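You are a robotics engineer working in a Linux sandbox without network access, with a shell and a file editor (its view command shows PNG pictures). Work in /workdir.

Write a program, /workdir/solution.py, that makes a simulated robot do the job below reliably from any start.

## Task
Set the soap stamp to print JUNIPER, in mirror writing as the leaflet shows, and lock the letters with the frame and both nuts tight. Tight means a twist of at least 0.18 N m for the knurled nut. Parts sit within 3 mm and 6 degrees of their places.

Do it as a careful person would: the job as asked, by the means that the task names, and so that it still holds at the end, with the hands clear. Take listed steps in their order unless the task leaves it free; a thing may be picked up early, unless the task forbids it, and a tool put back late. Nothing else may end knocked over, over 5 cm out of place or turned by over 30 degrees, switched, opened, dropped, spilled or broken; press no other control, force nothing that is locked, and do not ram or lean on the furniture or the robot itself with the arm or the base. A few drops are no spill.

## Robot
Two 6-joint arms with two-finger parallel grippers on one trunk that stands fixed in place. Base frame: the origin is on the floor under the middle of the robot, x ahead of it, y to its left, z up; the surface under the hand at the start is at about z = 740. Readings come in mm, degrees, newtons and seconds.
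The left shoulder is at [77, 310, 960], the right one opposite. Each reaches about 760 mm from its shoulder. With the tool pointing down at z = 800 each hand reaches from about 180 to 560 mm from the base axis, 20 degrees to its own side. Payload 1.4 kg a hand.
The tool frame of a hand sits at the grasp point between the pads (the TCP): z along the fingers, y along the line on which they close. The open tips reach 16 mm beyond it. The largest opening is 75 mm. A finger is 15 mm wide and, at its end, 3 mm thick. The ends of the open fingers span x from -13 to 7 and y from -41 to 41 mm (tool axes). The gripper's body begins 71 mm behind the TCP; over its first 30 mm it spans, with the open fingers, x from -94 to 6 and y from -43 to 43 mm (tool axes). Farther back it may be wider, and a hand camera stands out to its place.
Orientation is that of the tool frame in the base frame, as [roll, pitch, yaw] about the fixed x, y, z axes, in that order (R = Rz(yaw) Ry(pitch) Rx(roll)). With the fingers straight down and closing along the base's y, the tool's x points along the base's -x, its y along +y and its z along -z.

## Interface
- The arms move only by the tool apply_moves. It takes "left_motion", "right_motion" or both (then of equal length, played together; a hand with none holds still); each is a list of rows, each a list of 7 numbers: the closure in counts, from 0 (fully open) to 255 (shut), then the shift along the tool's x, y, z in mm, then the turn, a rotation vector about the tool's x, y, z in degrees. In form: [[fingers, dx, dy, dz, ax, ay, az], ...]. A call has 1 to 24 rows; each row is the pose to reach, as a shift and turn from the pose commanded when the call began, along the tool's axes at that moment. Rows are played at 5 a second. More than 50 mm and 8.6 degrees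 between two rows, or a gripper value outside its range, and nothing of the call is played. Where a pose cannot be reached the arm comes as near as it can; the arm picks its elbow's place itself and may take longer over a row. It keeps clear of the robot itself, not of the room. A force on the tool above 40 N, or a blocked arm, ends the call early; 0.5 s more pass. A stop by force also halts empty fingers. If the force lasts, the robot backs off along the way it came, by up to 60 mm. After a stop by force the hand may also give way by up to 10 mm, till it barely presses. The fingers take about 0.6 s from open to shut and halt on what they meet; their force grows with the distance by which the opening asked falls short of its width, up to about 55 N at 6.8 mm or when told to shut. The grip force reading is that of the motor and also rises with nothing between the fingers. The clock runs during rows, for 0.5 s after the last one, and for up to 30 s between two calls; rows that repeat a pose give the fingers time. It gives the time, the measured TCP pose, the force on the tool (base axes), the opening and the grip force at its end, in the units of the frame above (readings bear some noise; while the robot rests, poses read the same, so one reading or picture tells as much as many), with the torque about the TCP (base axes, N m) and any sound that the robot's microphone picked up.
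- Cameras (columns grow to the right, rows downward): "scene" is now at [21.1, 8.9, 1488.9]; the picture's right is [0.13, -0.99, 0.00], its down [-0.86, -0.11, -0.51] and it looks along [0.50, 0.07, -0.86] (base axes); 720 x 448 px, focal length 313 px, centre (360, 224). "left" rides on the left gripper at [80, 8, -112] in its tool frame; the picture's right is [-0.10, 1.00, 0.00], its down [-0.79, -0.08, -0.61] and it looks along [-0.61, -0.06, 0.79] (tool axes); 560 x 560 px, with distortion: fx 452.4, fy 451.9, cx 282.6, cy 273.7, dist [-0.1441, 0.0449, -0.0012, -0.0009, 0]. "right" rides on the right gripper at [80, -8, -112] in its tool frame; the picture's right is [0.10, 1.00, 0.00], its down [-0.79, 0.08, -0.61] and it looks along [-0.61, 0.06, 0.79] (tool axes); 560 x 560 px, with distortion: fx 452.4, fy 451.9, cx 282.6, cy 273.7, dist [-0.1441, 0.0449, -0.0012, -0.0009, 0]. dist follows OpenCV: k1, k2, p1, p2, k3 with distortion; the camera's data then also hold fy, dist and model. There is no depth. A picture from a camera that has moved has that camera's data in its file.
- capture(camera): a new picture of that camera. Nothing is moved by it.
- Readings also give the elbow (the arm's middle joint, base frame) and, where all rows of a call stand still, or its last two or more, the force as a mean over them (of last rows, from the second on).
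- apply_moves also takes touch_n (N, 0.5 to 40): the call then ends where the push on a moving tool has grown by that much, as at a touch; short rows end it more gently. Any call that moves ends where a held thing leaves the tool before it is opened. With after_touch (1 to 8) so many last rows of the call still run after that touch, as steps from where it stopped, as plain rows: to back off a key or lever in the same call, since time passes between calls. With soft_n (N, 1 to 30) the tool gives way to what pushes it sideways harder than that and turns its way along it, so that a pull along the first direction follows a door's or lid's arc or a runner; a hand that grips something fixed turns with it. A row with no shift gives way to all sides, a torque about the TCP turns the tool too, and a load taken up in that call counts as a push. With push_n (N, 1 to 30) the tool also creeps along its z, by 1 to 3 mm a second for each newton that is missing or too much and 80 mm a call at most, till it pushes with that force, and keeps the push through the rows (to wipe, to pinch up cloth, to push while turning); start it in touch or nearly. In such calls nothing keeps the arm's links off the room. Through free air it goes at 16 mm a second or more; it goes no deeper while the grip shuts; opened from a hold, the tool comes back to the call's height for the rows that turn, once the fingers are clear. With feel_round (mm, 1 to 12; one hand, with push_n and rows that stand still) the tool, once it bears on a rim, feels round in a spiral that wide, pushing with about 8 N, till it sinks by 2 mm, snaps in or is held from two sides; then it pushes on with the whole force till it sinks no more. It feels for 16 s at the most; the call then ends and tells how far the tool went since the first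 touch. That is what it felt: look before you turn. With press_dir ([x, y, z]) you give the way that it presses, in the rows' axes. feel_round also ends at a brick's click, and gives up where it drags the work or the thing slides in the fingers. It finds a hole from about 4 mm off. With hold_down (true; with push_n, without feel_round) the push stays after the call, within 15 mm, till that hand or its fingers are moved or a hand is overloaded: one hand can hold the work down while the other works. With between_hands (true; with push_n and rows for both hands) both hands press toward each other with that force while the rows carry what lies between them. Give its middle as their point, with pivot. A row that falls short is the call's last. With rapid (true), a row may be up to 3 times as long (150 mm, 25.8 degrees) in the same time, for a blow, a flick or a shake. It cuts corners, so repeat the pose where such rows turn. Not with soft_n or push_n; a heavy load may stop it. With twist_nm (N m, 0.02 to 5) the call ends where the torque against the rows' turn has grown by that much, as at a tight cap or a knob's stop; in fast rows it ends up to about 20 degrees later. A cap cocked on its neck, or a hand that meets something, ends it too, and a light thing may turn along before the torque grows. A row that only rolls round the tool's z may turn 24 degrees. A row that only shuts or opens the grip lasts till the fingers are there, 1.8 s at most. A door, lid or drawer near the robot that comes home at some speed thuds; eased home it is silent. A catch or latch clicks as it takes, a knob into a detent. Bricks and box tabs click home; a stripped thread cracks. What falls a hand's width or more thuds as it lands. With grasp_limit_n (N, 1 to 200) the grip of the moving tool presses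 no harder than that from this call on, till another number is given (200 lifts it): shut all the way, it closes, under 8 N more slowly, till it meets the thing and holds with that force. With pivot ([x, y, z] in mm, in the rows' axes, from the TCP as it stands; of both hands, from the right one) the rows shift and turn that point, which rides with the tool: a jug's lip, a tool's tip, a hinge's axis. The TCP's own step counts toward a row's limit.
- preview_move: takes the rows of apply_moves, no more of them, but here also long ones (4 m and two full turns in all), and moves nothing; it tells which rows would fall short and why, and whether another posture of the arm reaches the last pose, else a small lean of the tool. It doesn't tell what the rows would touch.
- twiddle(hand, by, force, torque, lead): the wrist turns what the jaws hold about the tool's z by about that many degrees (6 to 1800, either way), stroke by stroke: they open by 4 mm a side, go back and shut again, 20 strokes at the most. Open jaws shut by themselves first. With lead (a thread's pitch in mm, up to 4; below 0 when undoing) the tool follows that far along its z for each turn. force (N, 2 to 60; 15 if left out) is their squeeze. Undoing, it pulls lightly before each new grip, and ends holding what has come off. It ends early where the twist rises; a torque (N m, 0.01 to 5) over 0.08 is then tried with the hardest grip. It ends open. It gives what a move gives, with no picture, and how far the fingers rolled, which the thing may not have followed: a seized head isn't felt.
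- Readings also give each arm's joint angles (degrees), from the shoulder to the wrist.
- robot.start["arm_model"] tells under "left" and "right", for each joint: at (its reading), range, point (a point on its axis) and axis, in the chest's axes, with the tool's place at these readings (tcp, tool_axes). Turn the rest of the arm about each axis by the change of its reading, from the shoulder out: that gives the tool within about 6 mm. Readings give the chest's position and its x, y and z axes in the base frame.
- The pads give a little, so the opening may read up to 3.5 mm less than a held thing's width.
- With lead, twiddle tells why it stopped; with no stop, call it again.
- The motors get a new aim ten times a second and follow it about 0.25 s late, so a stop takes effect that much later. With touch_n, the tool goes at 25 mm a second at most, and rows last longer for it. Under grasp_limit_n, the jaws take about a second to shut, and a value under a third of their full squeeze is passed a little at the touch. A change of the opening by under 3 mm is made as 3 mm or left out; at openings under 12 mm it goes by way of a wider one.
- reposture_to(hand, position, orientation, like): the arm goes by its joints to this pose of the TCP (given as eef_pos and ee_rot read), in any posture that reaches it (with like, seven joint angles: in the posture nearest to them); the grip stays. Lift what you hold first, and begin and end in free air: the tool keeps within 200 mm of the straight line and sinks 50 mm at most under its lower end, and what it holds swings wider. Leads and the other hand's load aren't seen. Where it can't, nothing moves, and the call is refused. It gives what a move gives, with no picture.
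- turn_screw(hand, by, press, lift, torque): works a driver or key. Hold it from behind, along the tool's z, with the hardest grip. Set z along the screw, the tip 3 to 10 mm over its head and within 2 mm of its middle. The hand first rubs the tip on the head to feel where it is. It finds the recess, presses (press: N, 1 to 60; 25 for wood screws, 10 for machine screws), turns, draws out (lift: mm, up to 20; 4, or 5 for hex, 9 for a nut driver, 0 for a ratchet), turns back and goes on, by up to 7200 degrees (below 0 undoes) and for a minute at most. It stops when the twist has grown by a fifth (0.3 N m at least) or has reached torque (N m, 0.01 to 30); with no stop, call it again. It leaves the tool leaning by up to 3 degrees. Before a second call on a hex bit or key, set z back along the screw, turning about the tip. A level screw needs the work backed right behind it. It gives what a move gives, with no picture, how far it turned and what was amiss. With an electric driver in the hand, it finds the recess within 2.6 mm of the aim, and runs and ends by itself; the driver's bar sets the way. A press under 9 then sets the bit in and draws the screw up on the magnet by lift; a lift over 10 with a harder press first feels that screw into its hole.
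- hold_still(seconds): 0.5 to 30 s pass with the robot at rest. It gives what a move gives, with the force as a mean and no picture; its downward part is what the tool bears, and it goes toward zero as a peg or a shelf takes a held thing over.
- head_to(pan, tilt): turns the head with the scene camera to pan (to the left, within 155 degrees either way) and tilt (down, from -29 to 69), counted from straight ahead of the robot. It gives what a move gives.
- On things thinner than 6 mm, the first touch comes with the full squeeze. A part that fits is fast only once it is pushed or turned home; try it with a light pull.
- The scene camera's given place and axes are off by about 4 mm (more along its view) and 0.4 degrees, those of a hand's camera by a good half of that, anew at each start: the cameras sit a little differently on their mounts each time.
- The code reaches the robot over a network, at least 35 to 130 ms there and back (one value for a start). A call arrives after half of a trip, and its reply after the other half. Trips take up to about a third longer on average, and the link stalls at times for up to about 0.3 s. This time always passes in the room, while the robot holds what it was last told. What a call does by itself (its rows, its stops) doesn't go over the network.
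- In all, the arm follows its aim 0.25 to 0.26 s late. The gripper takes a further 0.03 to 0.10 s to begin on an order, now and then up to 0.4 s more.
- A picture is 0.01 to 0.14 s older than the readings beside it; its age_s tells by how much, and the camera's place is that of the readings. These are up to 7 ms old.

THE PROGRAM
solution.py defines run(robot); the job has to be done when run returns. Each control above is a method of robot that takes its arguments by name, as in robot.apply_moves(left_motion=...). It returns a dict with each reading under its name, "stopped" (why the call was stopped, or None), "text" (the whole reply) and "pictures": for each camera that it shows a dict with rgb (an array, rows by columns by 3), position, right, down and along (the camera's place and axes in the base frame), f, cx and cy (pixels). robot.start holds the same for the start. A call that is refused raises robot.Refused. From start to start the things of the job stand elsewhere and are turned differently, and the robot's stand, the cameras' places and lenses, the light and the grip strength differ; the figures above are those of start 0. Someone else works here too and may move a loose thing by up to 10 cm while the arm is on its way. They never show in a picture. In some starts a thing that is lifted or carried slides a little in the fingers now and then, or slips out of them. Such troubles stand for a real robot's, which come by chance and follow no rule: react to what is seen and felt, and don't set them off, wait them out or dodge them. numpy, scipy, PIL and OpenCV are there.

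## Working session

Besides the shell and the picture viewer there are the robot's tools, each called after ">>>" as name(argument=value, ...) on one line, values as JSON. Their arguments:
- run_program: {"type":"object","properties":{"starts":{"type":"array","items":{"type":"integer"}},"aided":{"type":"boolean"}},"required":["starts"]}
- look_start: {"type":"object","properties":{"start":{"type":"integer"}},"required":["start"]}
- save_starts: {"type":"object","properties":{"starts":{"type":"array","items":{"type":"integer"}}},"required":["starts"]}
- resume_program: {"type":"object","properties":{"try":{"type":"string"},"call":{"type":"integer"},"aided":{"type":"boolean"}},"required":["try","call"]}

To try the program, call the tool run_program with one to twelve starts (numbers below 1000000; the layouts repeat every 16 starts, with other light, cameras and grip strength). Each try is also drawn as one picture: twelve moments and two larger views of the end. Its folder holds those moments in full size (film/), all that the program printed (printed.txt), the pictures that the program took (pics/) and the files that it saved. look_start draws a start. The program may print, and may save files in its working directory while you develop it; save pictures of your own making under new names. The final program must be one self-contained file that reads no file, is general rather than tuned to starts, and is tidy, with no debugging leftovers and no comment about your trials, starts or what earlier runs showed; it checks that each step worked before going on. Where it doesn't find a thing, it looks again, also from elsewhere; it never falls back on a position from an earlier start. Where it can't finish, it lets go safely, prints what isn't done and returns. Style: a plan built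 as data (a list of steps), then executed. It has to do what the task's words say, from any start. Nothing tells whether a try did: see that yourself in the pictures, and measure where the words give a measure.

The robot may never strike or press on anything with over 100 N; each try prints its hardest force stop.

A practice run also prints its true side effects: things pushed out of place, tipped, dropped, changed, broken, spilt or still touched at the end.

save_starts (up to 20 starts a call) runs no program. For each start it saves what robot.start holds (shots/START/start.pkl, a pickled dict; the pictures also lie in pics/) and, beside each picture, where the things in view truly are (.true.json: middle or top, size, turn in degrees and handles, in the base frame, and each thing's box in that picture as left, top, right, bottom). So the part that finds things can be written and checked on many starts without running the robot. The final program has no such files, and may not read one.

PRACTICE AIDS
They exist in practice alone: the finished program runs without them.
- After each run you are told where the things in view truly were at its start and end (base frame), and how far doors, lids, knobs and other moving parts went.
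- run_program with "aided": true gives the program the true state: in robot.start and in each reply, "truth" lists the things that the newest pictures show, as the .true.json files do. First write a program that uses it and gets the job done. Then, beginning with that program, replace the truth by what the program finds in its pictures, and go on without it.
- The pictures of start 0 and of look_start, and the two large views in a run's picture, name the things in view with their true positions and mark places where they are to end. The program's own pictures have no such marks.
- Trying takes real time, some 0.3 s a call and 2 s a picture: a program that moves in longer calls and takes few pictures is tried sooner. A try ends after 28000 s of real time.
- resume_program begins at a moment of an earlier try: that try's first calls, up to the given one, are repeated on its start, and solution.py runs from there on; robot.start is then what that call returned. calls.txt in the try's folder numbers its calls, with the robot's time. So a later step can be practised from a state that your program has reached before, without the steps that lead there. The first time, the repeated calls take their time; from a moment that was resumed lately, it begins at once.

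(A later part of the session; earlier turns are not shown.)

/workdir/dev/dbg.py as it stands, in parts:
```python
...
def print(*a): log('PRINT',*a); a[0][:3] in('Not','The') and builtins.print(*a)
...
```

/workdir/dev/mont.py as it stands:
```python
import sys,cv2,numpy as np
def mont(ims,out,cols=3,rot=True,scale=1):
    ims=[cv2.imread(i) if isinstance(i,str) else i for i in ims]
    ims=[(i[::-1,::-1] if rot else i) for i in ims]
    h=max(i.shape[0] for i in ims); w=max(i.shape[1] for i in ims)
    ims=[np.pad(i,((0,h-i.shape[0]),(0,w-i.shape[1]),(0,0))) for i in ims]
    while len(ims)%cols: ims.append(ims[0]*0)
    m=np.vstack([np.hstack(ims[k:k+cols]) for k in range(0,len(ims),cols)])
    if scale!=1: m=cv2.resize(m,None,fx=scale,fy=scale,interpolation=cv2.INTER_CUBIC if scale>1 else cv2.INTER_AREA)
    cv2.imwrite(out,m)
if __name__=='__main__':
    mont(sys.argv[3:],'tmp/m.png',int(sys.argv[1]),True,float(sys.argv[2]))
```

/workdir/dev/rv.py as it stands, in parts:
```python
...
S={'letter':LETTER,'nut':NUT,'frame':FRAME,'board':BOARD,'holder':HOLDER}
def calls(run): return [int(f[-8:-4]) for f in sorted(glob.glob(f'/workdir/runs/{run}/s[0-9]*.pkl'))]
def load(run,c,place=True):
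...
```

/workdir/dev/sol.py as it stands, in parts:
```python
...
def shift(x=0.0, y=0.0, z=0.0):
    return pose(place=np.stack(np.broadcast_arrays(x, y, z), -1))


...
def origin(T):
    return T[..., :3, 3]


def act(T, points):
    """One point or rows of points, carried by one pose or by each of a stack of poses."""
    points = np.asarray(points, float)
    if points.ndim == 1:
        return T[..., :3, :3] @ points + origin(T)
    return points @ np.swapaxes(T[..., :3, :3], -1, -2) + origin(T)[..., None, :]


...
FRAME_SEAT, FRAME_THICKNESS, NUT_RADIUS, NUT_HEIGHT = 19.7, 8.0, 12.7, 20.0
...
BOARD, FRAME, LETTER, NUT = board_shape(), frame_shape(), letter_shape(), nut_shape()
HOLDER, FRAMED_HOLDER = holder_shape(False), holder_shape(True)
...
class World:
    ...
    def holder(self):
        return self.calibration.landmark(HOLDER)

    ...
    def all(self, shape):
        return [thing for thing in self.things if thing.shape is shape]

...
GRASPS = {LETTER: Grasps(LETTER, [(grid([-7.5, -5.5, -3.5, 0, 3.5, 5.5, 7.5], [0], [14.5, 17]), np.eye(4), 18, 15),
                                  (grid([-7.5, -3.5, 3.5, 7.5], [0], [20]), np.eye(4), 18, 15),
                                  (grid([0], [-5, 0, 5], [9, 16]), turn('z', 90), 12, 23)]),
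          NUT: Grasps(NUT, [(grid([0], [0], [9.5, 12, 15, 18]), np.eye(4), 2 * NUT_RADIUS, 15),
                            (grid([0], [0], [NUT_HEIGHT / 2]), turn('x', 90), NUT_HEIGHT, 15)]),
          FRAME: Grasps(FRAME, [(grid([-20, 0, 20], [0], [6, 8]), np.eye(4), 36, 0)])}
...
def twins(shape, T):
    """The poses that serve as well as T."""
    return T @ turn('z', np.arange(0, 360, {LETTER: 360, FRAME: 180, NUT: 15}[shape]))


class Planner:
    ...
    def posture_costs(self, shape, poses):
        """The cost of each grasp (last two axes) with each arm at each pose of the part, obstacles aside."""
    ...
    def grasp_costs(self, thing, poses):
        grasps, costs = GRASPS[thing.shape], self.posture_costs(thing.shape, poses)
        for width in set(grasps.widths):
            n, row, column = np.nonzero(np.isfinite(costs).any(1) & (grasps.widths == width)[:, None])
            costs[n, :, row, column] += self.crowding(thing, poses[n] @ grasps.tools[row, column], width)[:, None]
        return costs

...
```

```bash
cd /workdir && cat src/40_calibration.py src/60_motion.py
```

```text
# ------------------------------------------------------------------------------------------------- calibration

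def fingertips(width):
    """The outline of both fingers as the hand camera sees it, in the tool's frame."""
    shape = Shape(1.5, 10)
    for s in (-1, 1):
        for a, b in itertools.pairwise(FINGER_OUTLINE):
            shape.line(*[(x, s * (width / 2 + y), z) for x, y, z in (a, b)])
    return shape


class Calibration:
    """A Kalman filter over the errors of both arms and all cameras, and the places of the landmarks.

    These are the board, the holder and, once it lies on the holder, the frame.
    """

    JOINTS, DRIFT, LEAN, SAG, STRETCH, MOUNT, PLAY = (slice(*ends) for ends in
                                                      itertools.pairwise([0, 6, 9, 11, 12, 14, 20, 26]))
    ARM_SPREAD = np.array([1.2, 1.2, 1.2, 3.5, 1.6, 2.5, 4, 5, 4, .4, .4, .1, 1, 1,
                           1.5, 1.5, 3, .2, .2, .2, .06, .05, .05, .08, .06, .06])
    PARTS = {'left': np.arange(26), 'right': np.arange(26, 52), 'scene': np.arange(52, 58),
             BOARD: np.arange(58, 61), HOLDER: np.arange(61, 64), FRAMED_HOLDER: np.arange(61, 64),
             FRAME: np.arange(61, 67)}

    def __init__(self):
        self.mean = np.zeros(67)
        self.prior = np.diag(np.square(np.r_[self.ARM_SPREAD, self.ARM_SPREAD, (3, 3, 6, .3, .3, .3),
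                                             (3, 3, .5), (3, 3, 1), (.7, .7, .4)]))
        self.spread = self.prior.copy()
        for side in SIDES:
            self.mean[self.PARTS[side][self.LEAN][1]] = -.4

    def drift(self, errors):
        """The shift of the hand that goes with the wrist's error, which turns it about the fingertips."""
        return errors[self.DRIFT] + (4 * errors[3], 0, 0)

    def offsets(self, side, q, errors=None):
        """How far the links are off these joint readings."""
        e = self.mean[self.PARTS[side]] if errors is None else errors
        here, drifted = joint_angles(side, pose(place=np.outer([0, .01], self.drift(e))) @ tool_pose(side, q))
        sag = (.9 + e[self.SAG][0]) * math.sin(math.radians(q[1] + q[2] + q[3]))
        return e[self.JOINTS] + e[self.PLAY] + 100 * (drifted - here) + (0, 0, 0, sag, 0, 0)

    def lean(self, side, errors):
        return about(shoulder(side), twist(np.r_[0, 0, 0, errors[self.LEAN], 0]))

    def arm_pose(self, side, q, errors=None):
        """Where the tool truly is at these joint readings."""
        e = self.mean[self.PARTS[side]] if errors is None else errors
        return self.lean(side, e) @ tool_pose(side, q + self.offsets(side, q, e), e[self.STRETCH])

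    def rough_angles(self, side, T):
        e = self.mean[self.PARTS[side]]
        return joint_angles(side, inv(self.lean(side, e) @ shift(*self.drift(e))) @ T) - e[self.JOINTS]

    def angles(self, side, T):
        """The joint readings at which the tool truly is at T, or None if that is too far."""
        q, wanted = self.rough_angles(side, T), joint_angles(side, T)
        for _ in range(15):
            if not (q[2] > JOINT_LOW[2] + 2 and wanted[2] > JOINT_LOW[2]):
                break
            miss = wanted - joint_angles(side, self.arm_pose(side, q))
            q = q + miss
            if abs(miss).max() < .05:
                return q if max(q[3], wanted[3]) < JOINT_HIGH[3] - 1 else None
        return None

    def strain(self, side, T):
        """What it costs to have the tool at T: nothing in mid range, more near the joints' limits, infinity beyond."""
        e = self.mean[self.PARTS[side]]
        links = joint_angles(side, shift(2 * max(0, -self.drift(e)[0])) @ T)
        margin = np.minimum(links - JOINT_LOW - e[self.JOINTS].clip(0), JOINT_HIGH - links - (-e[self.JOINTS]).clip(0))
        cost = 4 * (np.maximum(0, 1 - margin / (12, 12, 30, 12, 12, 12)) ** 2).sum(-1)
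        return np.where((margin > 3).all(-1), cost, np.inf)

    def mount(self, side, errors):
        return CAMERA_MOUNT[side] @ twist(errors[self.MOUNT])

    def camera_pose(self, camera, stated, errors=None):
        e = self.mean[self.PARTS[camera]] if errors is None else errors
        if camera == 'scene':
            return stated @ twist(e)
        return self.arm_pose(camera, stated, e) @ self.mount(camera, e)

    def landmark(self, shape, values=None):
        values = self.mean[self.PARTS[shape]] if values is None else values
        T = np.eye(4)
        for (x, y, yaw), z in zip(values.reshape(-1, 3), (TABLE_Z, FRAME_SEAT)):
            T = T @ shift(x, y, z) @ turn('z', yaw)
        return T

    def set_landmark(self, shape, T):
        self.mean[self.PARTS[shape]] = T[0, 3], T[1, 3], math.degrees(math.atan2(T[1, 0], T[0, 0]))
        self.loosen(shape, 10, 5)

    def loosen(self, shape, mm, degrees):
        index = self.PARTS[shape]
        self.spread[index, index] += np.square([mm, mm, degrees])

    def doubt(self, share):
        """Gives back a share of the first uncertainty, so that an early misfit can be outweighed."""
        self.spread += share * self.prior

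    def fade(self, index, share):
        """Keeps only that share of what is known of these numbers."""
        kept = np.ones(len(self.mean))
        kept[index] = share
        self.mean = self.mean * kept
        self.spread = self.spread * np.outer(kept, kept) + self.prior * (1 - kept ** 2)

    def travelled(self, side, angles):
        """The play in a joint is known only near the angle at which it was last seen."""
        self.fade(self.PARTS[side][self.PLAY], np.exp(-abs(angles) / 15 - .1))

    def accept(self, index, mean, spread):
        before = self.spread[np.ix_(index, index)]
        gain = self.spread[:, index] @ inv(before)
        self.mean = self.mean + gain @ (mean - self.mean[index])
        self.spread = self.spread - gain @ (before - spread) @ gain.T

    def see_fingers(self, view, side, width):
        index, shape = self.PARTS[side], fingertips(width)

        def place(x):
            return inv(self.mount(side, x))

        seen = place(self.mean[index])
        depths = np.outer(np.arange(-8, 9, 1), unit(act(seen, shape.middle)))
        hint = search(view, view.free, shape, pose(place=depths) @ seen, 8)[0]
        x, spread = fit(view, view.free, shape, place, self.mean[index], self.spread[np.ix_(index, index)],
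                        [2, 1.5, 1, 1], hint)
        match = judge(view, view.free, shape, view.pose @ place(x))
        if match.edges > .55:
            self.accept(index, x, spread)
        return match

    def see_landmark(self, view, free, camera, stated, shape):
        """Corrects the estimate by a landmark's edges, if they are where they can be."""
        index, count = np.r_[self.PARTS[camera], self.PARTS[shape]], len(self.PARTS[camera])
        view.pose = self.camera_pose(camera, stated)
        mean, spread = self.mean[index], self.spread[np.ix_(index, index)]

        def place(x):
            return inv(self.camera_pose(camera, stated, x[:count])) @ self.landmark(shape, x[count:])

        seen = place(mean)
        match = judge(view, free, shape, view.pose @ seen)
        if match.shown < .06:
            return match
        wide = 2 * spread + np.diag(np.r_[np.zeros(len(mean) - 3), 1, 1, .1])
        draws = np.random.default_rng(0).multivariate_normal(mean, wide, 60, check_valid='ignore')
        guesses = np.array([seen] + [place(x) for x in draws])
        anchor = shape.edges[sample(free, view.pixels(act(seen, shape.edges[:, :3]))) > 0, :3].mean(0)
        ray, strays = unit(act(seen, anchor)), act(guesses, anchor) - act(seen, anchor)
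        strays -= np.outer(strays @ ray, ray)
        reach = min(45, 2 + norm(strays, axis=1).max())
        results = []
        for hint in search(view, free, shape, pose(place=-strays) @ guesses, reach, 1 + int(reach / 8), anchor):
            x, _ = fit(view, free, shape, place, mean, wide, [6, 6, 4, 4, 3, 2, 1.5], hint)
            x, known = fit(view, free, shape, place, mean, spread, [1.9, 1.5, 1.2, 1], place(x))
            results.append((judge(view, free, shape, view.pose @ place(x)), x, known))
        match, x, known = max(results, key=lambda result: result[0].score)
        if match.edges > (.6 if shape is BOARD else .45) and match.score > 40:
            self.accept(index, x, known)
        return match

    def see_landmarks(self, view, free, camera, stated, shapes):
        """A landmark that is misread would hide the next one, so they are tried in both orders."""
        before, outcomes = (self.mean, self.spread), []
        for order in (shapes, shapes[::-1]):
            self.mean, self.spread = before
            for shape in order:
                self.see_landmark(view, free, camera, stated, shape)
            view.pose = self.camera_pose(camera, stated)
            matches = {shape: judge(view, free, shape, self.landmark(shape)) for shape in shapes}
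            outcomes.append((sum(match.score for match in matches.values()), matches, view.pose, self.mean, self.spread))
        _, matches, view.pose, self.mean, self.spread = max(outcomes, key=lambda outcome: outcome[0])
        return matches
# ------------------------------------------------------------------------------------------------------ motion

class Setback(Exception):
    """A step went wrong in a way that a fresh look and another attempt may mend."""


USUAL_LAG = np.array([.25, .88, .38, .45, .45, .42])
BACKLASH = np.array([.15, .05, .02, .07, .055, .03])
DROOP = np.array([0, .18, .03, 0, 0, 0])
STIFFNESS = np.radians([80, 80, 80, 10, 10, 10])
PARKED = np.array([-35., 5, 100, 70, 90, -20])
FULL_WIDTH, FULL_GRIP = 75.0, 200
WEIGHT = {LETTER: .4, NUT: .4, FRAME: .8}


class Arm:
    """One soft arm. Friction and weight keep each joint off its aim, so every aim is set ahead by what they take.

    `q` holds the links' angles, `load` the held thing and `held` its pose in the tool's frame.
    """

    def __init__(self, robot, side, calibration):
        self.robot, self.side, self.calibration = robot, side, calibration
        self.motors, self.slack, self.closure = PARKED, np.zeros(6), 0.0
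        self.load = self.held = self.aim = None
        self.read(robot.start)

    @property
    def q(self):
        return self.motors - self.slack * BACKLASH

    @property
    def tool(self):
        return self.calibration.arm_pose(self.side, self.q)

    def angles(self, T):
        """The angles for the pose T or, if that is too far, for one a little nearer to the shoulder."""
        inward = unit((shoulder(self.side) - origin(T)) * (1, 1, 0))
        for way in range(0, 40, 2):
            q = self.calibration.angles(self.side, shift(*way * inward) @ T)
            if q is not None:
                return q
        raise Setback('the way is out of reach')

    def read(self, reply):
        rotation = Rotation.from_euler('xyz', reply[f'{self.side}_ee_rot'], degrees=True).as_matrix()
        motors = joint_angles(self.side, pose(rotation, reply[f'{self.side}_eef_pos']))
        if np.isnan(motors).any():
            motors = np.delete(reply[f'{self.side}_joint angles'], 2)
        self.calibration.travelled(self.side, motors - self.motors)
        self.slack = np.clip(self.slack + (motors - self.motors) / BACKLASH, -1, 1)
        self.motors, self.width, self.moment = motors, reply[f'{self.side}_width'], reply[f'{self.side}_moment']
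        self.update_load()

    def update_load(self):
        if self.load:
            self.load.pose = self.tool @ self.held

    def reposture(self, q):
        """Goes to these angles by the joints; after that the aim is known exactly."""
        T = tool_pose(self.side, q)
        orientation = Rotation.from_matrix(T[:3, :3]).as_euler('xyz', degrees=True)
        self.read(self.robot.reposture_to(hand=self.side, position=origin(T).tolist(), orientation=orientation.tolist(),
                                          like=np.insert(q, 2, 0).tolist()))
        self.aim = q

    def send(self, moves, **options):
        """One call with these shifts and turns; gives why it ended early, which leaves the aim unknown."""
        rows = [[self.closure] + list(map(float, move)) for move in moves]
        reply = self.robot.apply_moves(**{f'{self.side}_motion': rows}, **options)
        self.read(reply)
        stop = reply['stopped'] or next((key for key in reply if 'out of reach' in key), None)
        if stop:
            self.aim = None
        return stop

    def play(self, aims):
        """Plays joint aims, one a row, with more rows between those that lie too far apart.

        The links' offsets change much near full stretch and settle slowly, so they too limit the length of a row.
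        """
        if self.aim is None:
            self.reposture(self.motors)
        path = [self.aim]
        for aim in aims:
            step = untwist(inv(tool_pose(self.side, path[-1])) @ tool_pose(self.side, aim))
            settling = abs(self.calibration.offsets(self.side, aim) - self.calibration.offsets(self.side, path[-1])).max()
            count = 1 + int(max(norm(step[:3]) / 42, norm(step[3:]) / 8.3, abs(aim - path[-1]).max() / 11, settling / .9))
            path += list(np.linspace(path[-1], aim, count + 1)[1:])
        for first in range(1, len(path), 24):
            part, back = path[first:first + 24], inv(tool_pose(self.side, self.aim))
            stop = self.send([untwist(back @ tool_pose(self.side, aim)) for aim in part])
            if stop:
                raise Setback(f'the {self.side} arm stopped: {stop}')
            self.aim = part[-1]

    def effort(self, force):
        """How far the aims must lie beyond the joints to bear the load and exert this force (N)."""
        force = np.add(force, (0, 0, WEIGHT[self.load.shape] if self.load else 0))
        pinch = act(tool_pose(self.side, self.q), PINCH)
        return np.degrees(force / 1000 @ jacobian(self.side, self.q, pinch)) / STIFFNESS - DROOP

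    def follow(self, path, force=(0, 0, 0)):
        """Moves through joint angles, one set a row, pressing with `force` on the way."""
        steps, leads = np.diff([self.q] + list(path), axis=0), [self.slack]
        for step in steps:
            leads.append(np.clip(leads[-1] + step / .05, -1, 1))
        self.play(path + np.array(leads[1:]) * (USUAL_LAG + BACKLASH) + self.effort(force))
        self.slack = np.where(abs(steps).sum(0) > abs(steps.sum(0)) + .2, leads[-1], self.slack)
        self.update_load()

    def press(self, force=(0, 0, 0), rows=3):
        """Bears on what the tool touches; with no arguments it relaxes."""
        aim = self.motors + self.effort(force)
        self.play(np.linspace(self.motors if self.aim is None else self.aim, aim, rows + 1)[1:])

    def line(self, poses, step):
        """Joint angles along straight lines from pose to pose, `step` mm apart."""
        path = []
        for start, end in itertools.pairwise(poses):
            change = untwist(inv(start) @ end)
            count = 1 + int(max(norm(change[:3]), norm(change[3:])) / step)
            path += [self.angles(start @ twist(change * k / count)) for k in range(1, count + 1)]
        return path

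    def glide(self, goal, step=2.5, force=(0, 0, 0)):
        self.follow(self.line([self.tool, goal], step), force)

    def carry(self, goal, step=2.5, force=(0, 0, 0)):
        """Takes the held thing straight to a pose."""
        self.glide(goal @ inv(self.held), step, force)

    def shove(self, goal, forces):
        """Glides to a pose against friction, with each of these forces in turn till it gets there."""
        way = unit(origin(goal - self.tool) * (1, 1, 0))
        for force in forces:
            self.glide(goal, 1.5, force * way)
            if origin(goal - self.tool) @ way < 1:
                break

    def set_fingers(self, width, grip=FULL_GRIP):
        closure = float(np.clip(255 * (1 - width / FULL_WIDTH), 0, 255))
        if closure != self.closure:
            self.closure = closure
            self.send([np.zeros(6)], grasp_limit_n=grip)
```

```bash
cd /workdir && cat > dev/t425.py <<'E'
from rv import *
R='031_start425'; cs=calls(R); c=[x for x in cs if x>=352][2]
w,v,d=load(R,c); P=d['job'].planner; fr=w.all(FRAME)[0]
print('holder',origin(w.holder),'board',origin(w.board),'frame',origin(fr.pose), origin(inv(w.board)@fr.pose))
for t in w.things: print([k for k in S if S[k] is t.shape], act(inv(fr.pose),t.centre), t.base is HOLDER)
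seats=w.holder@shift(z=2)@twins(FRAME, shift(.4, 0, FRAME_SEAT))
g=GRASPS[FRAME]; cols=np.r_[40:48,0:9]
for nm,poses in [('start',twins(FRAME,fr.pose)[:1]),('seat',seats[:1])]:
    for f,fn in [('posture',lambda:P.posture_costs(FRAME,poses)),('all',lambda:P.grasp_costs(fr,poses))]:
        C=fn()[0]
        print(nm,f)
        for a in (0,1):
            for r in range(C.shape[1]):
                if np.isfinite(C[a,r]).any() and r%4<2: print('  ',a,r,np.round(C[a,r,cols],1))
E
cd dev; python3 t425.py; python3 - <<'E'
import cv2,numpy as np
cv2.imwrite('/workdir/tmp/m.png',np.vstack([np.hstack([cv2.imread(f'/workdir/shots/{s}/pics/000_scene.png')[100:350,160:560] for s in r]) for r in [(613,5),(15,1003)]]))
E
```

```text
holder [596.77  60.62 740.  ] board [505.05  40.17 740.  ] frame [536.48  40.03 755.  ] [ 0.28 31.43 15.  ]
['frame'] [0. 0. 4.] False
['letter'] [-57.29  59.17  11.01] True
['letter'] [16.66 61.81 11.18] True
['letter'] [-82.14 -67.47   5.31] False
['letter'] [-19.31  60.53  11.1 ] True
['letter'] [ 4.67 61.39 11.16] True
['letter'] [ 41.03 -67.32   5.9 ] False
['letter'] [-7.32 60.96 11.13] True
['letter'] [-31.31  60.1   11.07] True
['letter'] [-43.3   59.67  11.05] True
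['nut'] [-40.5  -50.47   4.16] False
['nut'] [ 125.63 -129.63   -6.07] False
start posture
   0 0 [inf inf 2.3 1.5 1.  1.2 3.5 inf inf inf inf inf inf inf inf inf inf]
   0 1 [inf inf inf inf inf inf inf inf 2.7 0.9 0.4 0.2 0.2 0.2 0.3 inf inf]
   0 4 [inf inf 2.3 1.5 1.2 2.1 inf inf inf inf inf inf inf inf inf inf inf]
   0 5 [inf inf inf inf inf inf inf inf 5.4 2.  0.9 0.5 0.4 0.3 0.4 inf inf]
   0 8 [inf inf 2.3 1.6 1.6 inf inf inf inf inf inf inf inf inf inf inf inf]
   0 9 [inf inf inf inf inf inf inf inf inf 3.8 1.8 1.1 0.8 0.8 0.9 inf inf]
   1 1 [inf inf 2.6 4.  inf inf inf inf inf inf inf inf inf inf inf inf inf]
   1 5 [inf inf 2.4 2.4 inf inf inf inf inf inf inf inf inf inf inf inf inf]
   1 9 [inf inf 2.3 1.8 3.1 inf inf inf inf inf inf inf inf inf inf inf inf]
start all
   0 0 [inf inf 2.9 2.  1.4 1.6 3.9 inf inf inf inf inf inf inf inf inf inf]
   0 1 [inf inf inf inf inf inf inf inf 3.  1.3 0.8 0.8 1.3 inf inf inf inf]
   0 4 [inf inf 2.7 1.9 1.5 2.4 inf inf inf inf inf inf inf inf inf inf inf]
   0 5 [inf inf inf inf inf inf inf inf 5.6 2.3 1.2 0.9 1.1 inf inf inf inf]
   0 8 [inf inf 2.6 1.8 1.9 inf inf inf inf inf inf inf inf inf inf inf inf]
   0 9 [inf inf inf inf inf inf inf inf inf 4.1 2.  1.4 inf inf inf inf inf]
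   1 1 [inf inf 3.  4.4 inf inf inf inf inf inf inf inf inf inf inf inf inf]
   1 5 [inf inf 2.7 2.7 inf inf inf inf inf inf inf inf inf inf inf inf inf]
   1 9 [inf inf 2.6 2.  3.3 inf inf inf inf inf inf inf inf inf inf inf inf]
seat posture
   0 1 [inf inf inf inf inf inf inf inf inf inf inf inf inf inf 2.9 inf inf]
   0 5 [inf inf inf inf inf inf inf inf inf inf inf inf inf inf 3.2 inf inf]
seat all
```

View /workdir/tmp/m.png

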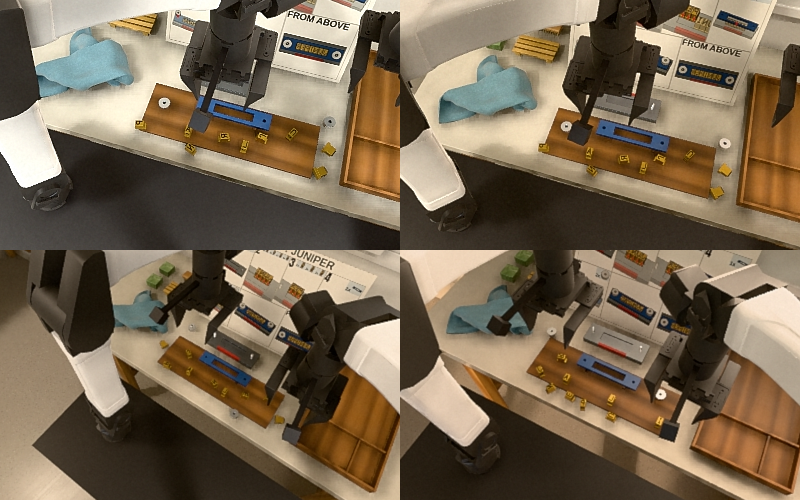

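```bash
cd /workdir && cat dev/t_plan.py; cat src/10_geometry.py | sed -n 1,146p
```

```text
import os; os.environ['OPENBLAS_NUM_THREADS']='1'
from sol import *
import pickle,time,sys
np.set_printoptions(suppress=True,precision=1,linewidth=170)
L=pickle.load(open('../tmp/lay.pkl','rb'))
def world(k):
    d=L[k]; w=World(); P=lambda t:shift(*t['centre'][:2],740)@turn('z',t['yaw'])
    w.calibration.set_landmark(BOARD,P(d['type board'])); w.calibration.set_landmark(HOLDER,P(d['type holder'])); N={}
    for n,t in d.items():
        sh=LETTER if 'letter' in n else NUT if 'nut' in n else FRAME if 'frame' in n else None
        if sh:
            T=shift(*t['centre'])@turn('z',t['yaw'])@turn('y' if t['tilt']==90 else 'x',t['tilt'])@shift(*-sh.middle)
            T=shift(z=max(740,t['foot_top_z'][0])-act(T,sh.corners())[:,2].min())@T
            N[n[7].upper() if sh is LETTER else n[-4:]]=th=Thing(sh,T); w.things.append(th)
    return w,N
if __name__=='__main__':
  for k,e4 in [tuple(map(int,a.split(':'))) for a in sys.argv[2:]][int(sys.argv[1])::2]:
    w,N=world(k); p=Planner(w); out=[]; t0=time.time(); w.calibration.mean[[3,29]]=e4; w.calibration.mean[[1,27]]=.7; H=p.nearer_holder(); out.append('e%d pull%.0f'%(e4,(w.holder-H)[0,3])); w.calibration.set_landmark(HOLDER,H)
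    for i,n in enumerate(list(WORD)+['rame','nut0','nut1']):
        th=N[n]
        if i<7: G=w.holder@shift((3-i)*12+1.5,0,14); goals=G@shift(z=1.5)@turn('x',[-7,7])
        elif i==7: G=w.holder@shift(z=19); goals=twins(FRAME,G@shift(z=4))
        else: G=w.holder@shift(68*(17-2*i),0,27); goals=twins(NUT,G@shift(z=14))
        s=n+':'
        try:
            for _ in range(6):
                m=p.first_move(th,goals)
                if m is None: raise Setback('none')
                s+=m.side[0]+'%d'%(180-tilt_of(th.pose@m.grasp))
                if m.stopover is None: s+='>%d'%(180-tilt_of(G@m.grasp)); break
                th.pose=m.stopover; s+=">%d,"%(180-tilt_of(m.stopover@m.grasp))
        except Setback as e: s+='!!!'+str(e)[:8]
        th.pose=G; out.append(s)
    print(k,' '.join(out),round(time.time()-t0))
"""Sets the soap stamp to JUNIPER and locks it with the frame and both nuts.

Lengths are in mm and angles in degrees. A pose is a 4 x 4 matrix, in the base frame unless its name says otherwise.
"""
import contextlib
import functools
import itertools
import math
from dataclasses import dataclass, field

import cv2
import numpy as np
from numpy.lib.stride_tricks import sliding_window_view
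from numpy.linalg import inv, norm
from scipy import sparse
from scipy.optimize import linear_sum_assignment
from scipy.spatial import ConvexHull
from scipy.spatial.transform import Rotation

WORD = 'JUNIPER'
TABLE_Z = 740.0


# ---------------------------------------------------------------------------------------------------- geometry

def pose(rotation=np.eye(3), place=(0, 0, 0)):
    rotation, place = np.asarray(rotation, float), np.asarray(place, float)
    T = np.zeros(np.broadcast_shapes(rotation.shape[:-2], place.shape[:-1]) + (4, 4))
    T[..., :3, :3], T[..., :3, 3], T[..., 3, 3] = rotation, place, 1
    return T


def shift(x=0.0, y=0.0, z=0.0):
    return pose(place=np.stack(np.broadcast_arrays(x, y, z), -1))


def turn(axis, degrees):
    i, j = {'x': (1, 2), 'y': (2, 0), 'z': (0, 1)}[axis]
    angle = np.radians(degrees)
    T = np.zeros(np.shape(angle) + (4, 4)) + np.eye(4)
    T[..., i, i] = T[..., j, j] = np.cos(angle)
    T[..., j, i] = np.sin(angle)
    T[..., i, j] = -T[..., j, i]
    return T


def twist(x):
    """The pose with shift x[:3] and rotation vector x[3:]."""
    return pose(cv2.Rodrigues(np.radians(np.asarray(x[3:], float)))[0], x[:3])


def untwist(T):
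    return np.r_[T[:3, 3], Rotation.from_matrix(T[:3, :3]).as_rotvec(degrees=True)]


def origin(T):
    return T[..., :3, 3]


def act(T, points):
    """One point or rows of points, carried by one pose or by each of a stack of poses."""
    points = np.asarray(points, float)
    if points.ndim == 1:
        return T[..., :3, :3] @ points + origin(T)
    return points @ np.swapaxes(T[..., :3, :3], -1, -2) + origin(T)[..., None, :]


def about(point, T):
    return shift(*point) @ T @ shift(*-np.asarray(point, float))


def unit(v):
    return v / (norm(v, axis=-1, keepdims=True) + 1e-12)


def tilt_of(T):
    return np.degrees(np.arccos(np.clip(T[..., 2, 2], -1, 1)))


def nearest(poses, T):
    """The one of these poses that is turned most nearly as T is."""
    return poses[(poses[:, :3, :3] * T[:3, :3]).sum((1, 2)).argmax()]


def swing(a, b):
    """The least rotation that takes direction a to direction b."""
    return pose(Rotation.align_vectors([b], [a])[0].as_matrix())


def pairs(first, second):
    """Every product of a pose of the first stack with one of the second."""
    return (np.reshape(first, (-1, 1, 4, 4)) @ np.reshape(second, (1, -1, 4, 4))).reshape(-1, 4, 4)


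def grid(*axes):
    return np.stack(np.meshgrid(*axes, indexing='ij'), -1).reshape(-1, len(axes)).astype(float)


# -------------------------------------------------------------------------------------------------- kinematics

SIDES = {'left': 1, 'right': -1}
JOINT_LOW = np.array([-148., -88, 26, -88, 2, -118])
JOINT_HIGH = np.array([173., 118, 150, 88, 178, 118])
UPPER_ARM, FOREARM, ELBOW_BEND = 264.0, math.hypot(245, 60), math.degrees(math.atan2(60, 245))
SHOULDER_OFFSET, WRIST_LINK, WRIST_TO_TOOL = 20.0, 74.0, np.array([44, 0, 166.3])
DOWN = turn('y', 180)
CAMERA_MOUNT = {'left': twist([79.5, 8, -112.1, -28.44, -31.35, 91.78]),
                'right': twist([79.5, -8, -112.3, -30.55, -27.69, 81.11])}


def shoulder(side):
    return np.array([60., 300 * SIDES[side], 960])


def tool_pose(side, q, stretch=(0, 0)):
    s = SIDES[side]
    upper, fore, wrist = np.radians([q[1], q[1] + q[2] - ELBOW_BEND, q[1] + q[2] + q[3]])
    lengths, angles = np.array([UPPER_ARM + stretch[0], FOREARM + stretch[1], WRIST_LINK]), [upper, fore, wrist]
    return (shift(*shoulder(side)) @ turn('z', -s * q[0])
            @ shift(SHOULDER_OFFSET + lengths @ np.sin(angles), 0, lengths @ np.cos(angles))
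            @ turn('y', q[1] + q[2] + q[3] - 180) @ turn('x', s * (q[4] - 90)) @ turn('z', s * q[5])
            @ DOWN @ shift(*WRIST_TO_TOOL))


def jacobian(side, q, point):
    """How a point that rides with the tool shifts for each degree of each joint."""
    moves = [tool_pose(side, q + step) @ inv(tool_pose(side, q)) for step in np.eye(6) * .01]
    return 100 * (act(np.array(moves), point) - point).T


def joint_angles(side, T):
    """The six joint angles for one tool pose or a stack of them; NaN where it is too far."""
    s = SIDES[side]
    wrist = act(T, -WRIST_TO_TOOL) - shoulder(side)
    heading = np.arctan2(wrist[..., 1], wrist[..., 0])
    M = turn('z', -np.degrees(heading)) @ T @ DOWN
    pitch = np.arctan2(M[..., 0, 2], M[..., 2, 2])
    out = np.hypot(wrist[..., 0], wrist[..., 1]) - SHOULDER_OFFSET + WRIST_LINK * np.sin(pitch)
    up = wrist[..., 2] + WRIST_LINK * np.cos(pitch)
    cosine = (out ** 2 + up ** 2 - UPPER_ARM ** 2 - FOREARM ** 2) / (2 * UPPER_ARM * FOREARM)
    elbow = np.arccos(np.where(abs(cosine) <= 1, cosine, np.nan))
    lift = np.arctan2(out, up) - np.arctan2(FOREARM * np.sin(elbow), UPPER_ARM + FOREARM * np.cos(elbow))
    elbow = elbow + math.radians(ELBOW_BEND)
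    return np.degrees(np.stack([-s * heading, lift, elbow, pitch + np.pi - lift - elbow,
                                np.pi / 2 - s * np.arcsin(np.clip(M[..., 1, 2], -1, 1)),
                                s * np.arctan2(M[..., 1, 0], M[..., 1, 1])], -1))
```

```bash
cd /workdir && sed -n '95,268p' src/20_shapes.py; cat dev/dbg.py dev/full.py
```

```text
        for x, z0, z1, radius in self.posts:
            count = max(3, round((z1 - z0) / self.spacing))
            toward = np.arctan2(eyes[:, 1], eyes[:, 0] - x)
            aside = np.arccos(np.minimum(1, radius / np.hypot(eyes[:, 0] - x, eyes[:, 1])))
            for sign, part in grid([-1, 1], (np.arange(count) + .75) / (count + .5)):
                piece = np.tile([x, 0, z0 + part * (z1 - z0), 0, 0, (z1 - z0) / count], (len(eyes), 1))
                piece[:, :2] += radius * np.c_[np.cos(toward + sign * aside), np.sin(toward + sign * aside)]
                pieces.append(piece[:, None])
        pieces = np.concatenate(pieces, 1)
        which, index = np.nonzero(~self.hides(pieces[..., :3], eyes))
        return pieces[which, index], which


BOARD_HALF, BOARD_TOP, RAIL_TOP = np.array([190, 59.9]), 7.8, 15.0
HOLDER_HALF, HOLDER_TOP, POCKET_FLOOR, POCKET_HALF = np.array([85, 28]), 19.0, 14.0, np.array([43.6, 12.6])
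STUD_X, STUD_TOP = 68.0, 41.0
FRAME_SEAT, FRAME_THICKNESS, NUT_RADIUS, NUT_HEIGHT = 19.7, 8.0, 12.7, 20.0
FRAME_TOP, THREAD_START, THREAD_PITCH = FRAME_SEAT + FRAME_THICKNESS, 33.9, 1.0
RAILS = shift(0, 31, RAIL_TOP)


def board_shape():
    shape, (x, y) = Shape(6, BOARD_TOP), BOARD_HALF
    shape.box(-x, x, -y, y, 0, BOARD_TOP).cage(x, y, .6, BOARD_TOP)
    shape.patches = [('warmth', grid(np.linspace(-x, x, 9), [-y, y], [.6, BOARD_TOP]))]
    for rail in (-55, 55):
        shape.box(rail - 4, rail + 4, 7, 55, 0, RAIL_TOP)
    shape.paint('wood', grid(np.linspace(2 - x, x - 2, 20), np.linspace(2 - y, y - 2, 6), [BOARD_TOP]), (0, 0, 4000))
    shape.paint('bare', np.r_[grid(np.linspace(-x, x, 24), [-y - 5, y + 5], [4]),
                              grid([-x - 5, x + 5], np.linspace(-y, y, 8), [4])], (0, 0, 4000))
    return shape


def holder_shape(framed):
    shape, deck = Shape(4, HOLDER_TOP), FRAME_TOP if framed else HOLDER_TOP
    shape.box(-85, 85, -28, 28, 0, POCKET_FLOOR).walls(85, 28, *POCKET_HALF, 0, HOLDER_TOP)
    shape.cage(85, 28, 2.5, HOLDER_TOP - .1)
    shape.patches = [('warmth', np.r_[grid([-40, 40], [-28.4, -22], [HOLDER_TOP + .4]), grid([-40, 40], [-28.4], [6])])]
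    shape.edges = shape.edges[(abs(shape.edges[:, :3] - (0, -28, HOLDER_TOP)) > (40, 1, 1)).any(1)]
    shape.rectangle(40, -28.4, -22, HOLDER_TOP + .4)
    for a, b in itertools.pairwise([(-40, HOLDER_TOP), (-40, 6), (40, 6), (40, HOLDER_TOP)]):
        shape.line((a[0], -28.4, a[1]), (b[0], -28.4, b[1]))
    if framed:
        shape.box(-83, 83, -19, 19, 0, deck)
    else:
        shape.cage(*POCKET_HALF, POCKET_FLOOR, HOLDER_TOP)
    for x in (-STUD_X, STUD_X):
        shape.posts.append((x, deck, STUD_TOP, 2.9))
        shape.ring(x, STUD_TOP, 2.4)
    shape.paint('red', grid(np.linspace(-38, 38, 20), [-25], [HOLDER_TOP + .4]), (0, 0, 2000))
    return shape


def frame_shape():
    shape = Shape(4, FRAME_THICKNESS / 2)
    shape.walls(82, 18, 44.2, 10.3, 0, FRAME_THICKNESS)
    shape.cage(82, 18, 0, FRAME_THICKNESS)
    shape.cage(44.2, 10.3, 0, FRAME_THICKNESS)
    for x in (-STUD_X, STUD_X):
        shape.ring(x, FRAME_THICKNESS, 3.7)
    shape.paint('blue', grid(np.linspace(-79, 79, 20), [-14, 14], [FRAME_THICKNESS]), (0, 0, 3000))
    return shape


def letter_shape():
    shape = Shape(3, 12.5)
    shape.box(-6, 6, -12, 12, 0, 5.7).box(-6, 6, -9, 9, 0, 21.7).box(-4, 4, -6.8, 6.8, 21, 25)
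    profile = [(-12, 0), (12, 0), (12, 5.7), (9, 5.7), (9, 21.7), (-9, 21.7), (-9, 5.7), (-12, 5.7)]
    for y, z in profile:
        shape.line((-5.9, y, z), (5.9, y, z))
    for s in (-1, 1):
        shape.loop([(s * 5.9, y, z) for y, z in profile])
        shape.paint('brass', grid([s * 6], [-6, 0, 6], [8.5, 14, 19]), (s * 288, 0, 0))
        shape.paint('brass', grid([s * 6], [-9, -3, 3, 9], [3]), (s * 140, 0, 0))
        shape.paint('brass', grid([-4, 4], [s * 9], [8.5, 14, 19]), (0, s * 192, 0))
        shape.paint('brass', grid([-3, 3], [s * 12], [3]), (0, s * 70, 0))
        shape.paint('brass', grid([-3, 3], [s * 10.5], [5.7]), (0, 0, 36))
    shape.paint('brass', grid([-3, 3], [-9, -3, 3, 9], [0]), (0, 0, -288))
    shape.paint('brass', grid([-4.5, 4.5], [-7.5, -2.5, 2.5, 7.5], [21.7]), (0, 0, 216))
    shape.paint('plain', grid([-3, 0, 3], [-8, -4, 0, 4, 8], [0]), (0, 0, -400))
    shape.paint('ink', grid([-3.2, 0, 3.2], [-6, -3, 0, 3, 6], [25]), (0, 0, 400))
    for s in (-1, 1):
        shape.paint('plain', grid([s * 6], [-6, -2, 2, 6], [4, 8, 12, 16]), (s * 400, 0, 0))
        shape.paint('ink', grid([s * 4], [-5, -2.5, 0, 2.5, 5], [23.7]), (s * 150, 0, 0))
        shape.paint('ink', grid([-3, 0, 3], [s * 6.8], [23.7]), (0, s * 100, 0))
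    return shape


def nut_shape():
    shape = Shape(2.2, 12)
    shape.posts += [(0, 8.3, NUT_HEIGHT, NUT_RADIUS), (0, 0, 8.3, 6.4)]
    for z, radius in [(NUT_HEIGHT, NUT_RADIUS), (8.3, NUT_RADIUS), (8.3, 6.4), (0, 6.4), (0, 3.25), (NUT_HEIGHT, 3.25)]:
        shape.ring(0, z, radius)
    spokes = turn('z', np.arange(0, 360, 30))[:, :3, 0]
    for z, rim, s in [(NUT_HEIGHT, NUT_HEIGHT, 1), (0, 8.3, -1)]:
        shape.paint('ink', spokes[::2] * 1.8 + (0, 0, z), (0, 0, s * 150))
        shape.paint('grey', spokes * 9.5 + (0, 0, rim), (0, 0, s * 450))
    for spoke in spokes:
        shape.paint('grey', spoke * NUT_RADIUS + grid([0], [0], [11, 17]), spoke * 15)
    for spoke in turn('z', np.arange(0, 360, 10))[:, :3, 0]:
        shape.paint('ribs', spoke * NUT_RADIUS + grid([0], [0], [12.5, 16]), spoke * 36)
    return shape


BOARD, FRAME, LETTER, NUT = board_shape(), frame_shape(), letter_shape(), nut_shape()
HOLDER, FRAMED_HOLDER = holder_shape(False), holder_shape(True)

STROKES = {
    'J': [[(.75, 1), (.75, -.75), (.3, -1.05), (-.5, -1.05), (-.95, -.72), (-.95, -.35)]],
    'U': [[(-1, 1), (-1, -.72), (-.45, -1.05), (.45, -1.05), (1, -.72), (1, 1)]],
    'N': [[(-1, -1), (-1, 1), (1, -1), (1, 1)]],
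    'I': [[(0, -1), (0, 1)], [(-.6, 1), (.6, 1)], [(-.6, -1), (.6, -1)]],
    'P': [[(-1, -1), (-1, 1), (.4, 1), (1, .7), (1, .15), (.4, -.12), (-1, -.12)]],
    'E': [[(1, 1), (-1, 1), (-1, -1), (1, -1)], [(-1, 0), (.55, 0)]],
    'R': [[(-1, -1), (-1, 1), (.4, 1), (1, .72), (1, .3), (.4, 0), (-1, 0)], [(0, 0), (1.1, -1)]],
    'A': [[(-1.1, -1), (0, 1), (1.1, -1)], [(-.65, -.3), (.65, -.3)]],
    'L': [[(-1, 1), (-1, -1), (1, -1)]],
}
ALPHABET, REVERSIBLE = list(STROKES), 'NI'


def ink_points(char):
    """Points that fill a block's raised mirror letter and the readable labels on its ends."""
    def traced(strokes, size):
        nib = turn('z', np.arange(0, 360, 60))[:, :2, 0] * .5
        lines = [np.linspace(a, b, int(norm(b - a) / .4) + 2) for stroke in strokes
                 for a, b in itertools.pairwise(np.multiply(stroke, size))]
        return np.unique((np.vstack(lines)[:, None] + nib).reshape(-1, 2) // .3, axis=0) * .3 + .15

    top = traced(STROKES[char], (-3.4, 6.1))
    label = traced(STROKES[char][:1 if char == 'I' else None], (2.7, 3.8))
    return np.vstack([np.insert(top, 2, z, axis=1) for z in np.linspace(22, 25, 5)]
                     + [np.insert(label + (0, 14.8), 1, -9, axis=1) * (s, s, 1) for s in (1, -1)])


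INK = [ink_points(char) for char in ALPHABET]
BLANK_LETTER = Shape(3, 12.5)
BLANK_LETTER.boxes = LETTER.boxes[:2]

# Room that is kept free: the robot's plate and pedestals, what stands beside the board, and the leaflet behind it.
ROBOT = Shape(0, 0).box(-200, 175, -470, 470, 700, 870).box(-20, 140, 220, 380, 800, 1060)
ROBOT.box(-20, 140, -380, -220, 800, 1060)
SIDELINES = Shape(0, 0).box(245, 500, -60, 300, 0, 30).box(-500, -280, -80, 350, 0, 46).box(-500, -240, 170, 350, 0, 30)
LEAFLET, LEAFLET_ON_BOARD = Shape(0, 0).box(-230, 230, 0, 200, -20, 340), shift(y=170) @ turn('x', -36)

# Sections through a finger along the tool's z: (z, least x, greatest x, thickness).
FINGER = [(16, -5.5, 6, 3), (-11, -29, 6, 7.7), (-42, -56, 6, 24), (-58, -94, 6, 28)]
FINGER_OUTLINE = [(-24, .45, -4.6), (-5.4, .2, 15.7), (6, .2, 15.7), (6, 3, 15.7), (6, 7.7, -11), (6, 10.8, -18.7)]
PINCH = np.array([-.5, 0, 10.5])


def finger_sections(width, side):
    return [[(x0, side * width / 2, z), (x1, side * width / 2, z), (x1, side * (width / 2 + thickness), z),
             (x0, side * (width / 2 + thickness), z)] for z, x0, x1, thickness in FINGER]


@functools.cache
def hand_points(*widths):
    """Points on the edges of the fingers at these openings, and of the gripper's body, wrist and camera."""
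    shape = Shape(9, 0)
    for x, z, half_x, half_y, height in [(-44, -80, 54, max(widths) / 2 + 35, 24), (-44, -215, 38, 38, 135),
                                         (88, -140, 21, 28, 36)]:
        cage = Shape(9, 0)
        cage.cage(half_x, half_y, z, z + height)
        shape.edges = np.vstack([shape.edges, cage.edges + (x, 0, 0, 0, 0, 0)])
    shape.line((80, 0, -112), (45, 0, -50))
    for width, side in itertools.product(widths, (-1, 1)):
        sections = finger_sections(width, side)
        for shape.spacing, (upper, lower) in zip((9, 6, 2.5), itertools.pairwise(sections[::-1])):
            for a, b in zip(upper, lower):
                shape.line(a, b)
        shape.loop(sections[0])
        shape.edges = np.vstack([shape.edges, np.pad(sections[0], [(0, 0), (0, 3)])])
    return shape.edges[:, :3]
import pickle, time, os, traceback
cv2.setNumThreads(1)
np.set_printoptions(suppress=True,precision=1,linewidth=190)
LOGF=open('log.txt','w'); STATE={'n':0,'calls':0}
import builtins
def print(*a): log('PRINT',*a); a[0][:3] in('Not','The') and builtins.print(*a)
def log(*a): builtins.print(f"[{STATE['calls']} {STATE.get('t',0):.0f}s]",*a,file=LOGF,flush=True)
class Spy:
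    def __init__(s,r): s.r=r; s.start=r.start; s.Refused=r.Refused
    def __getattr__(s,n):
        f=getattr(s.r,n)
        def g(**k):
            x=f(**k); STATE['calls']+=1; STATE['t']=x.get('time_s',STATE.get('t',0)); STATE['last']=x
            if 'truth' in x and n=='capture': STATE['truth']=x['truth']
            extra={a:b for a,b in x.items() if a not in s.start and a not in('truth','stopped','text')}
            if x.get('stopped') or (extra and n!='capture' and any('mean' not in e and 'allow' not in e for e in extra)): log('  ',n,x.get('stopped'),{a:b for a,b in extra.items() if 'mean' not in a and 'allow' not in a})
            return x
        return g
def overlay(v,items,name):
    im=cv2.resize(v.rgb[:500,:,::-1],None,fx=2,fy=2,interpolation=cv2.INTER_CUBIC)
    for sh,T in items:
        P=sh.outline(origin(inv(T)@v.pose)[None])[0]
        for a,b in zip(v.project(act(T,P[:,:3]-P[:,3:]*.2))*2+.5,v.project(act(T,P[:,:3]+P[:,3:]*.2))*2+.5):
            cv2.line(im,tuple((a*16).clip(-1e5,1e5).astype(int)),tuple((b*16).clip(-1e5,1e5).astype(int)),(0,255,0),1,cv2.LINE_AA,4)
    cv2.imwrite(name,im,[cv2.IMWRITE_JPEG_QUALITY,88])
SHN={LETTER:'letter',NUT:'nut',FRAME:'frame',BOARD:'board',HOLDER:'holder'}
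def show(job,v):
    w=job.world; overlay(v,[(BOARD,w.board),(HOLDER,w.holder)]+[(t.shape,t.pose) for t in w.things],f"v{v.call:04d}.jpg")
def snap(job):
    w=job.world
    return dict(mean=w.calibration.mean.copy(),spread=w.calibration.spread.copy(),things=[(SHN[t.shape],t.pose,t.score,t.evidence,SHN[t.base]) for t in w.things],
        arms={s:(a.motors,a.slack,a.width,a.closure,a.aim,w.things.index(a.load) if a.load in w.things else None,a.held) for s,a in job.arms.items()},truth=STATE.get('truth'),row=[w.things.index(t) for t in getattr(job,'row',[])],nuts={e:w.things.index(t) for e,t in getattr(job,'nuts',{}).items()})
def truth(key):
    T=STATE.get('truth',[]); return [(t['name'][:8],t['centre'],t.get('yaw'),t.get('tilt')) for t in T if any(k in t['name'] for k in key.split(','))]
def name(t): return ALPHABET[t.evidence.max(1).argmax()] if t.shape is LETTER else SHN[t.shape]
def true_of(t):
    T=[x for x in STATE.get('truth',[]) if SHN[t.shape] in x['name']]
    if not T: return ''
    x=min(T,key=lambda x:norm(x['centre']-t.centre)); return f"true:{x['name'][7]} d{t.centre-x['centre']} z{x['centre'][2]:.0f} yaw{x.get('yaw')} tilt{x.get('tilt')}"
def wrap(cls,n,before=None,after=None):
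    f=getattr(cls,n)
    def g(*a,**k):
        s=before(*a,**k) if before else None
        r=f(*a,**k)
        if after: after(s,r,*a,**k)
        return r
    setattr(cls,n,g)
def rel(t): return untwist(inv(STATE['job'].world.holder)@t.pose)
wrap(Lookout,'__init__',lambda s,r:STATE.update(job=s))
def _b(job,pic,side,q,width):
    if 'call' not in pic: pic['call']=STATE['calls']
    pickle.dump(dict(snap(job),shot=(dict(pic,rgb=None),side,q,width)),open(f"s{pic['call']:04d}.pkl",'wb'))
def _a(s,v,job,pic,side,q,width):
    v.call=pic['call']; show(job,v); L=[(round(float(m.edges),2),round(float(m.shown),2)) for m in v.landmarks.values()]
    if STATE['calls']<40 or any(e<.55 and s>.15 for e,s in L): log('  look',v.call,side,L,job.calibration.mean[58:64])
wrap(Lookout,'place_picture',_b,_a)
def _a(s,r,w,v,held=None):
    show(STATE['job'],v)
    for t in s:
        if t not in w.things: log('  lost',name(t),t.centre)
    for t in w.things:
        if t not in s: log('  new',name(t),t.centre,'tilt %.0f score %.0f'%(tilt_of(t.pose),t.score))
wrap(World,'notice',lambda w,*a:list(w.things),_a)
wrap(Handler,'pick',lambda j,t,m:log('pick',name(t),t.centre,'tilt %.0f'%tilt_of(t.pose),m.side,'blind %.1f'%blindness(t.pose@m.grasp),act(m.grasp,PINCH),m.width,'lean %.0f'%(180-tilt_of(t.pose@m.grasp)),'direct' if m.stopover is None else untwist(m.stopover)),
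     lambda s,r,j,t,m:log('  picked' if r else '  PICK FAILED',j.arms[m.side].width))
def _a(s,v,j,arm): show(j,j.view); log('  in hand %.2f'%STATE['m'].edges,rel(arm.load),'slip',untwist(about(-PINCH,arm.held@inv(s)))[[0,2,4]],true_of(arm.load))
wrap(Handler,'look_at_load',lambda j,arm:arm.held,_a)
wrap(Handler,'set_down',lambda j,arm,w:arm.load,lambda t,r,j,arm,w:log('  set down',t.centre,'tilt %.0f'%tilt_of(t.pose),t in j.world.things,true_of(t)))
def _a(s,r,arm,*a,**k):
    if arm.load and abs(rel(arm.load)[1])<15 and rel(arm.load)[2]<48: log('     ',rel(arm.load))
wrap(Arm,'send',None,_a)
def _a(s,r,j,i): log('SET',WORD[i],rel(j.row[i])[:1],[x[1] for x in truth('holder')],true_row(),'cpu %.0f'%time.process_time())
def true_row():
    T={t['name']:t for t in STATE.get('truth',[])}; h=T.get('type holder')
    if not h: return ''
    H=inv(shift(*h['centre'][:2],740)@turn('z',h['yaw']))
    return ' '.join('%s%s/%s'%(t['name'][7:9].strip(),act(H,t['centre']).round().astype(int),t.get('tilt')) for t in STATE['truth'] if any(k in t['name'] for k in('letter','nut','frame')) and (abs(act(H,t['centre'])[:2])<(85,28)).all())
wrap(Job,'add_letter',None,_a)
wrap(Job,'nut_offset',None,lambda s,r,j,n:(show(j,j.view),log('  nut offset %.1f'%r,true_of(n))))
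wrap(Job,'run_down',None,lambda s,r,j,e:log('RUN DOWN',e,truth('holder')))
wrap(Job,'tighten',lambda j,e,t:STATE.update(tw=[]),lambda s,r,j,e,t:log('TIGHT',e,len(STATE['tw']),' '.join('%d'%round(100*x) for x in STATE.pop('tw')[-24:-1])))
wrap(Arm,'send',None,lambda s,r,arm,*a,**k:'tw' in STATE and arm.closure==255 and STATE['tw'].append(arm.moment[2]))
wrap(Job,'put_on_frame',None,lambda s,r,j:log('FRAMED',truth('holder'),true_row()))
wrap(Job,'look_at_holder',None,lambda s,r,j:log('  holder look',untwist(j.world.holder)[[0,1,5]],truth('holder,board')))
_go=glyph_offset; _ie=ink_evidence; _sh=sight_in_hand
def ink_evidence(*a): STATE['e']=_ie(*a); return STATE['e']
def glyph_offset(v,T,c):
    r=_go(v,T,c); e=STATE['e'].max(2); own=e[ALPHABET.index(c),0]; e[ALPHABET.index(c),0 if c not in 'NI' else slice(None)]=0
    log('   glyph',c,*r,'%.2f/%.2f'%(own,e.max())); return r
def sight_in_hand(*a): STATE['m']=_sh(*a); return STATE['m']
wrap(Setback,'__init__',lambda s,*a:log('SETBACK',*a))
def restore(robot,path):
    d=pickle.load(open('/workdir/runs/'+path,'rb')); job=Job(robot); w=job.world; S={v:k for k,v in SHN.items()}
    w.calibration.mean,w.calibration.spread=d['mean'],d['spread']; w.things+=[Thing(S[a],b,c,e,S[f]) for a,b,c,e,f in d['things']]
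    for s,(m,sl,wd,cl,aim,ld,held) in d['arms'].items():
        a=job.arms[s]; a.slack,a.closure,a.aim,a.held=sl,cl,aim,held; a.load=None if ld is None else w.things[ld]
    job.row=[w.things[k] for k in d['row']]; job.nuts={e:w.things[k] for e,k in d['nuts'].items()}
    return job
PLAN[:]=[(t,getattr(Job,a.__name__),*r) for t,a,*r in PLAN]
_run=run
def run(robot):
    if 160<=int(os.getcwd().split('start')[-1].split('_')[0])<320:
        del PLAN[2:9]; Job.set_letters.__defaults__; _sl=Job.set_letters; Job.set_letters=lambda j,n:_sl(j,0)
    try: _run(Spy(robot))
    except Exception: log('CRASH',traceback.format_exc()[-900:])
    log('END cpu %.0f'%time.process_time())
```

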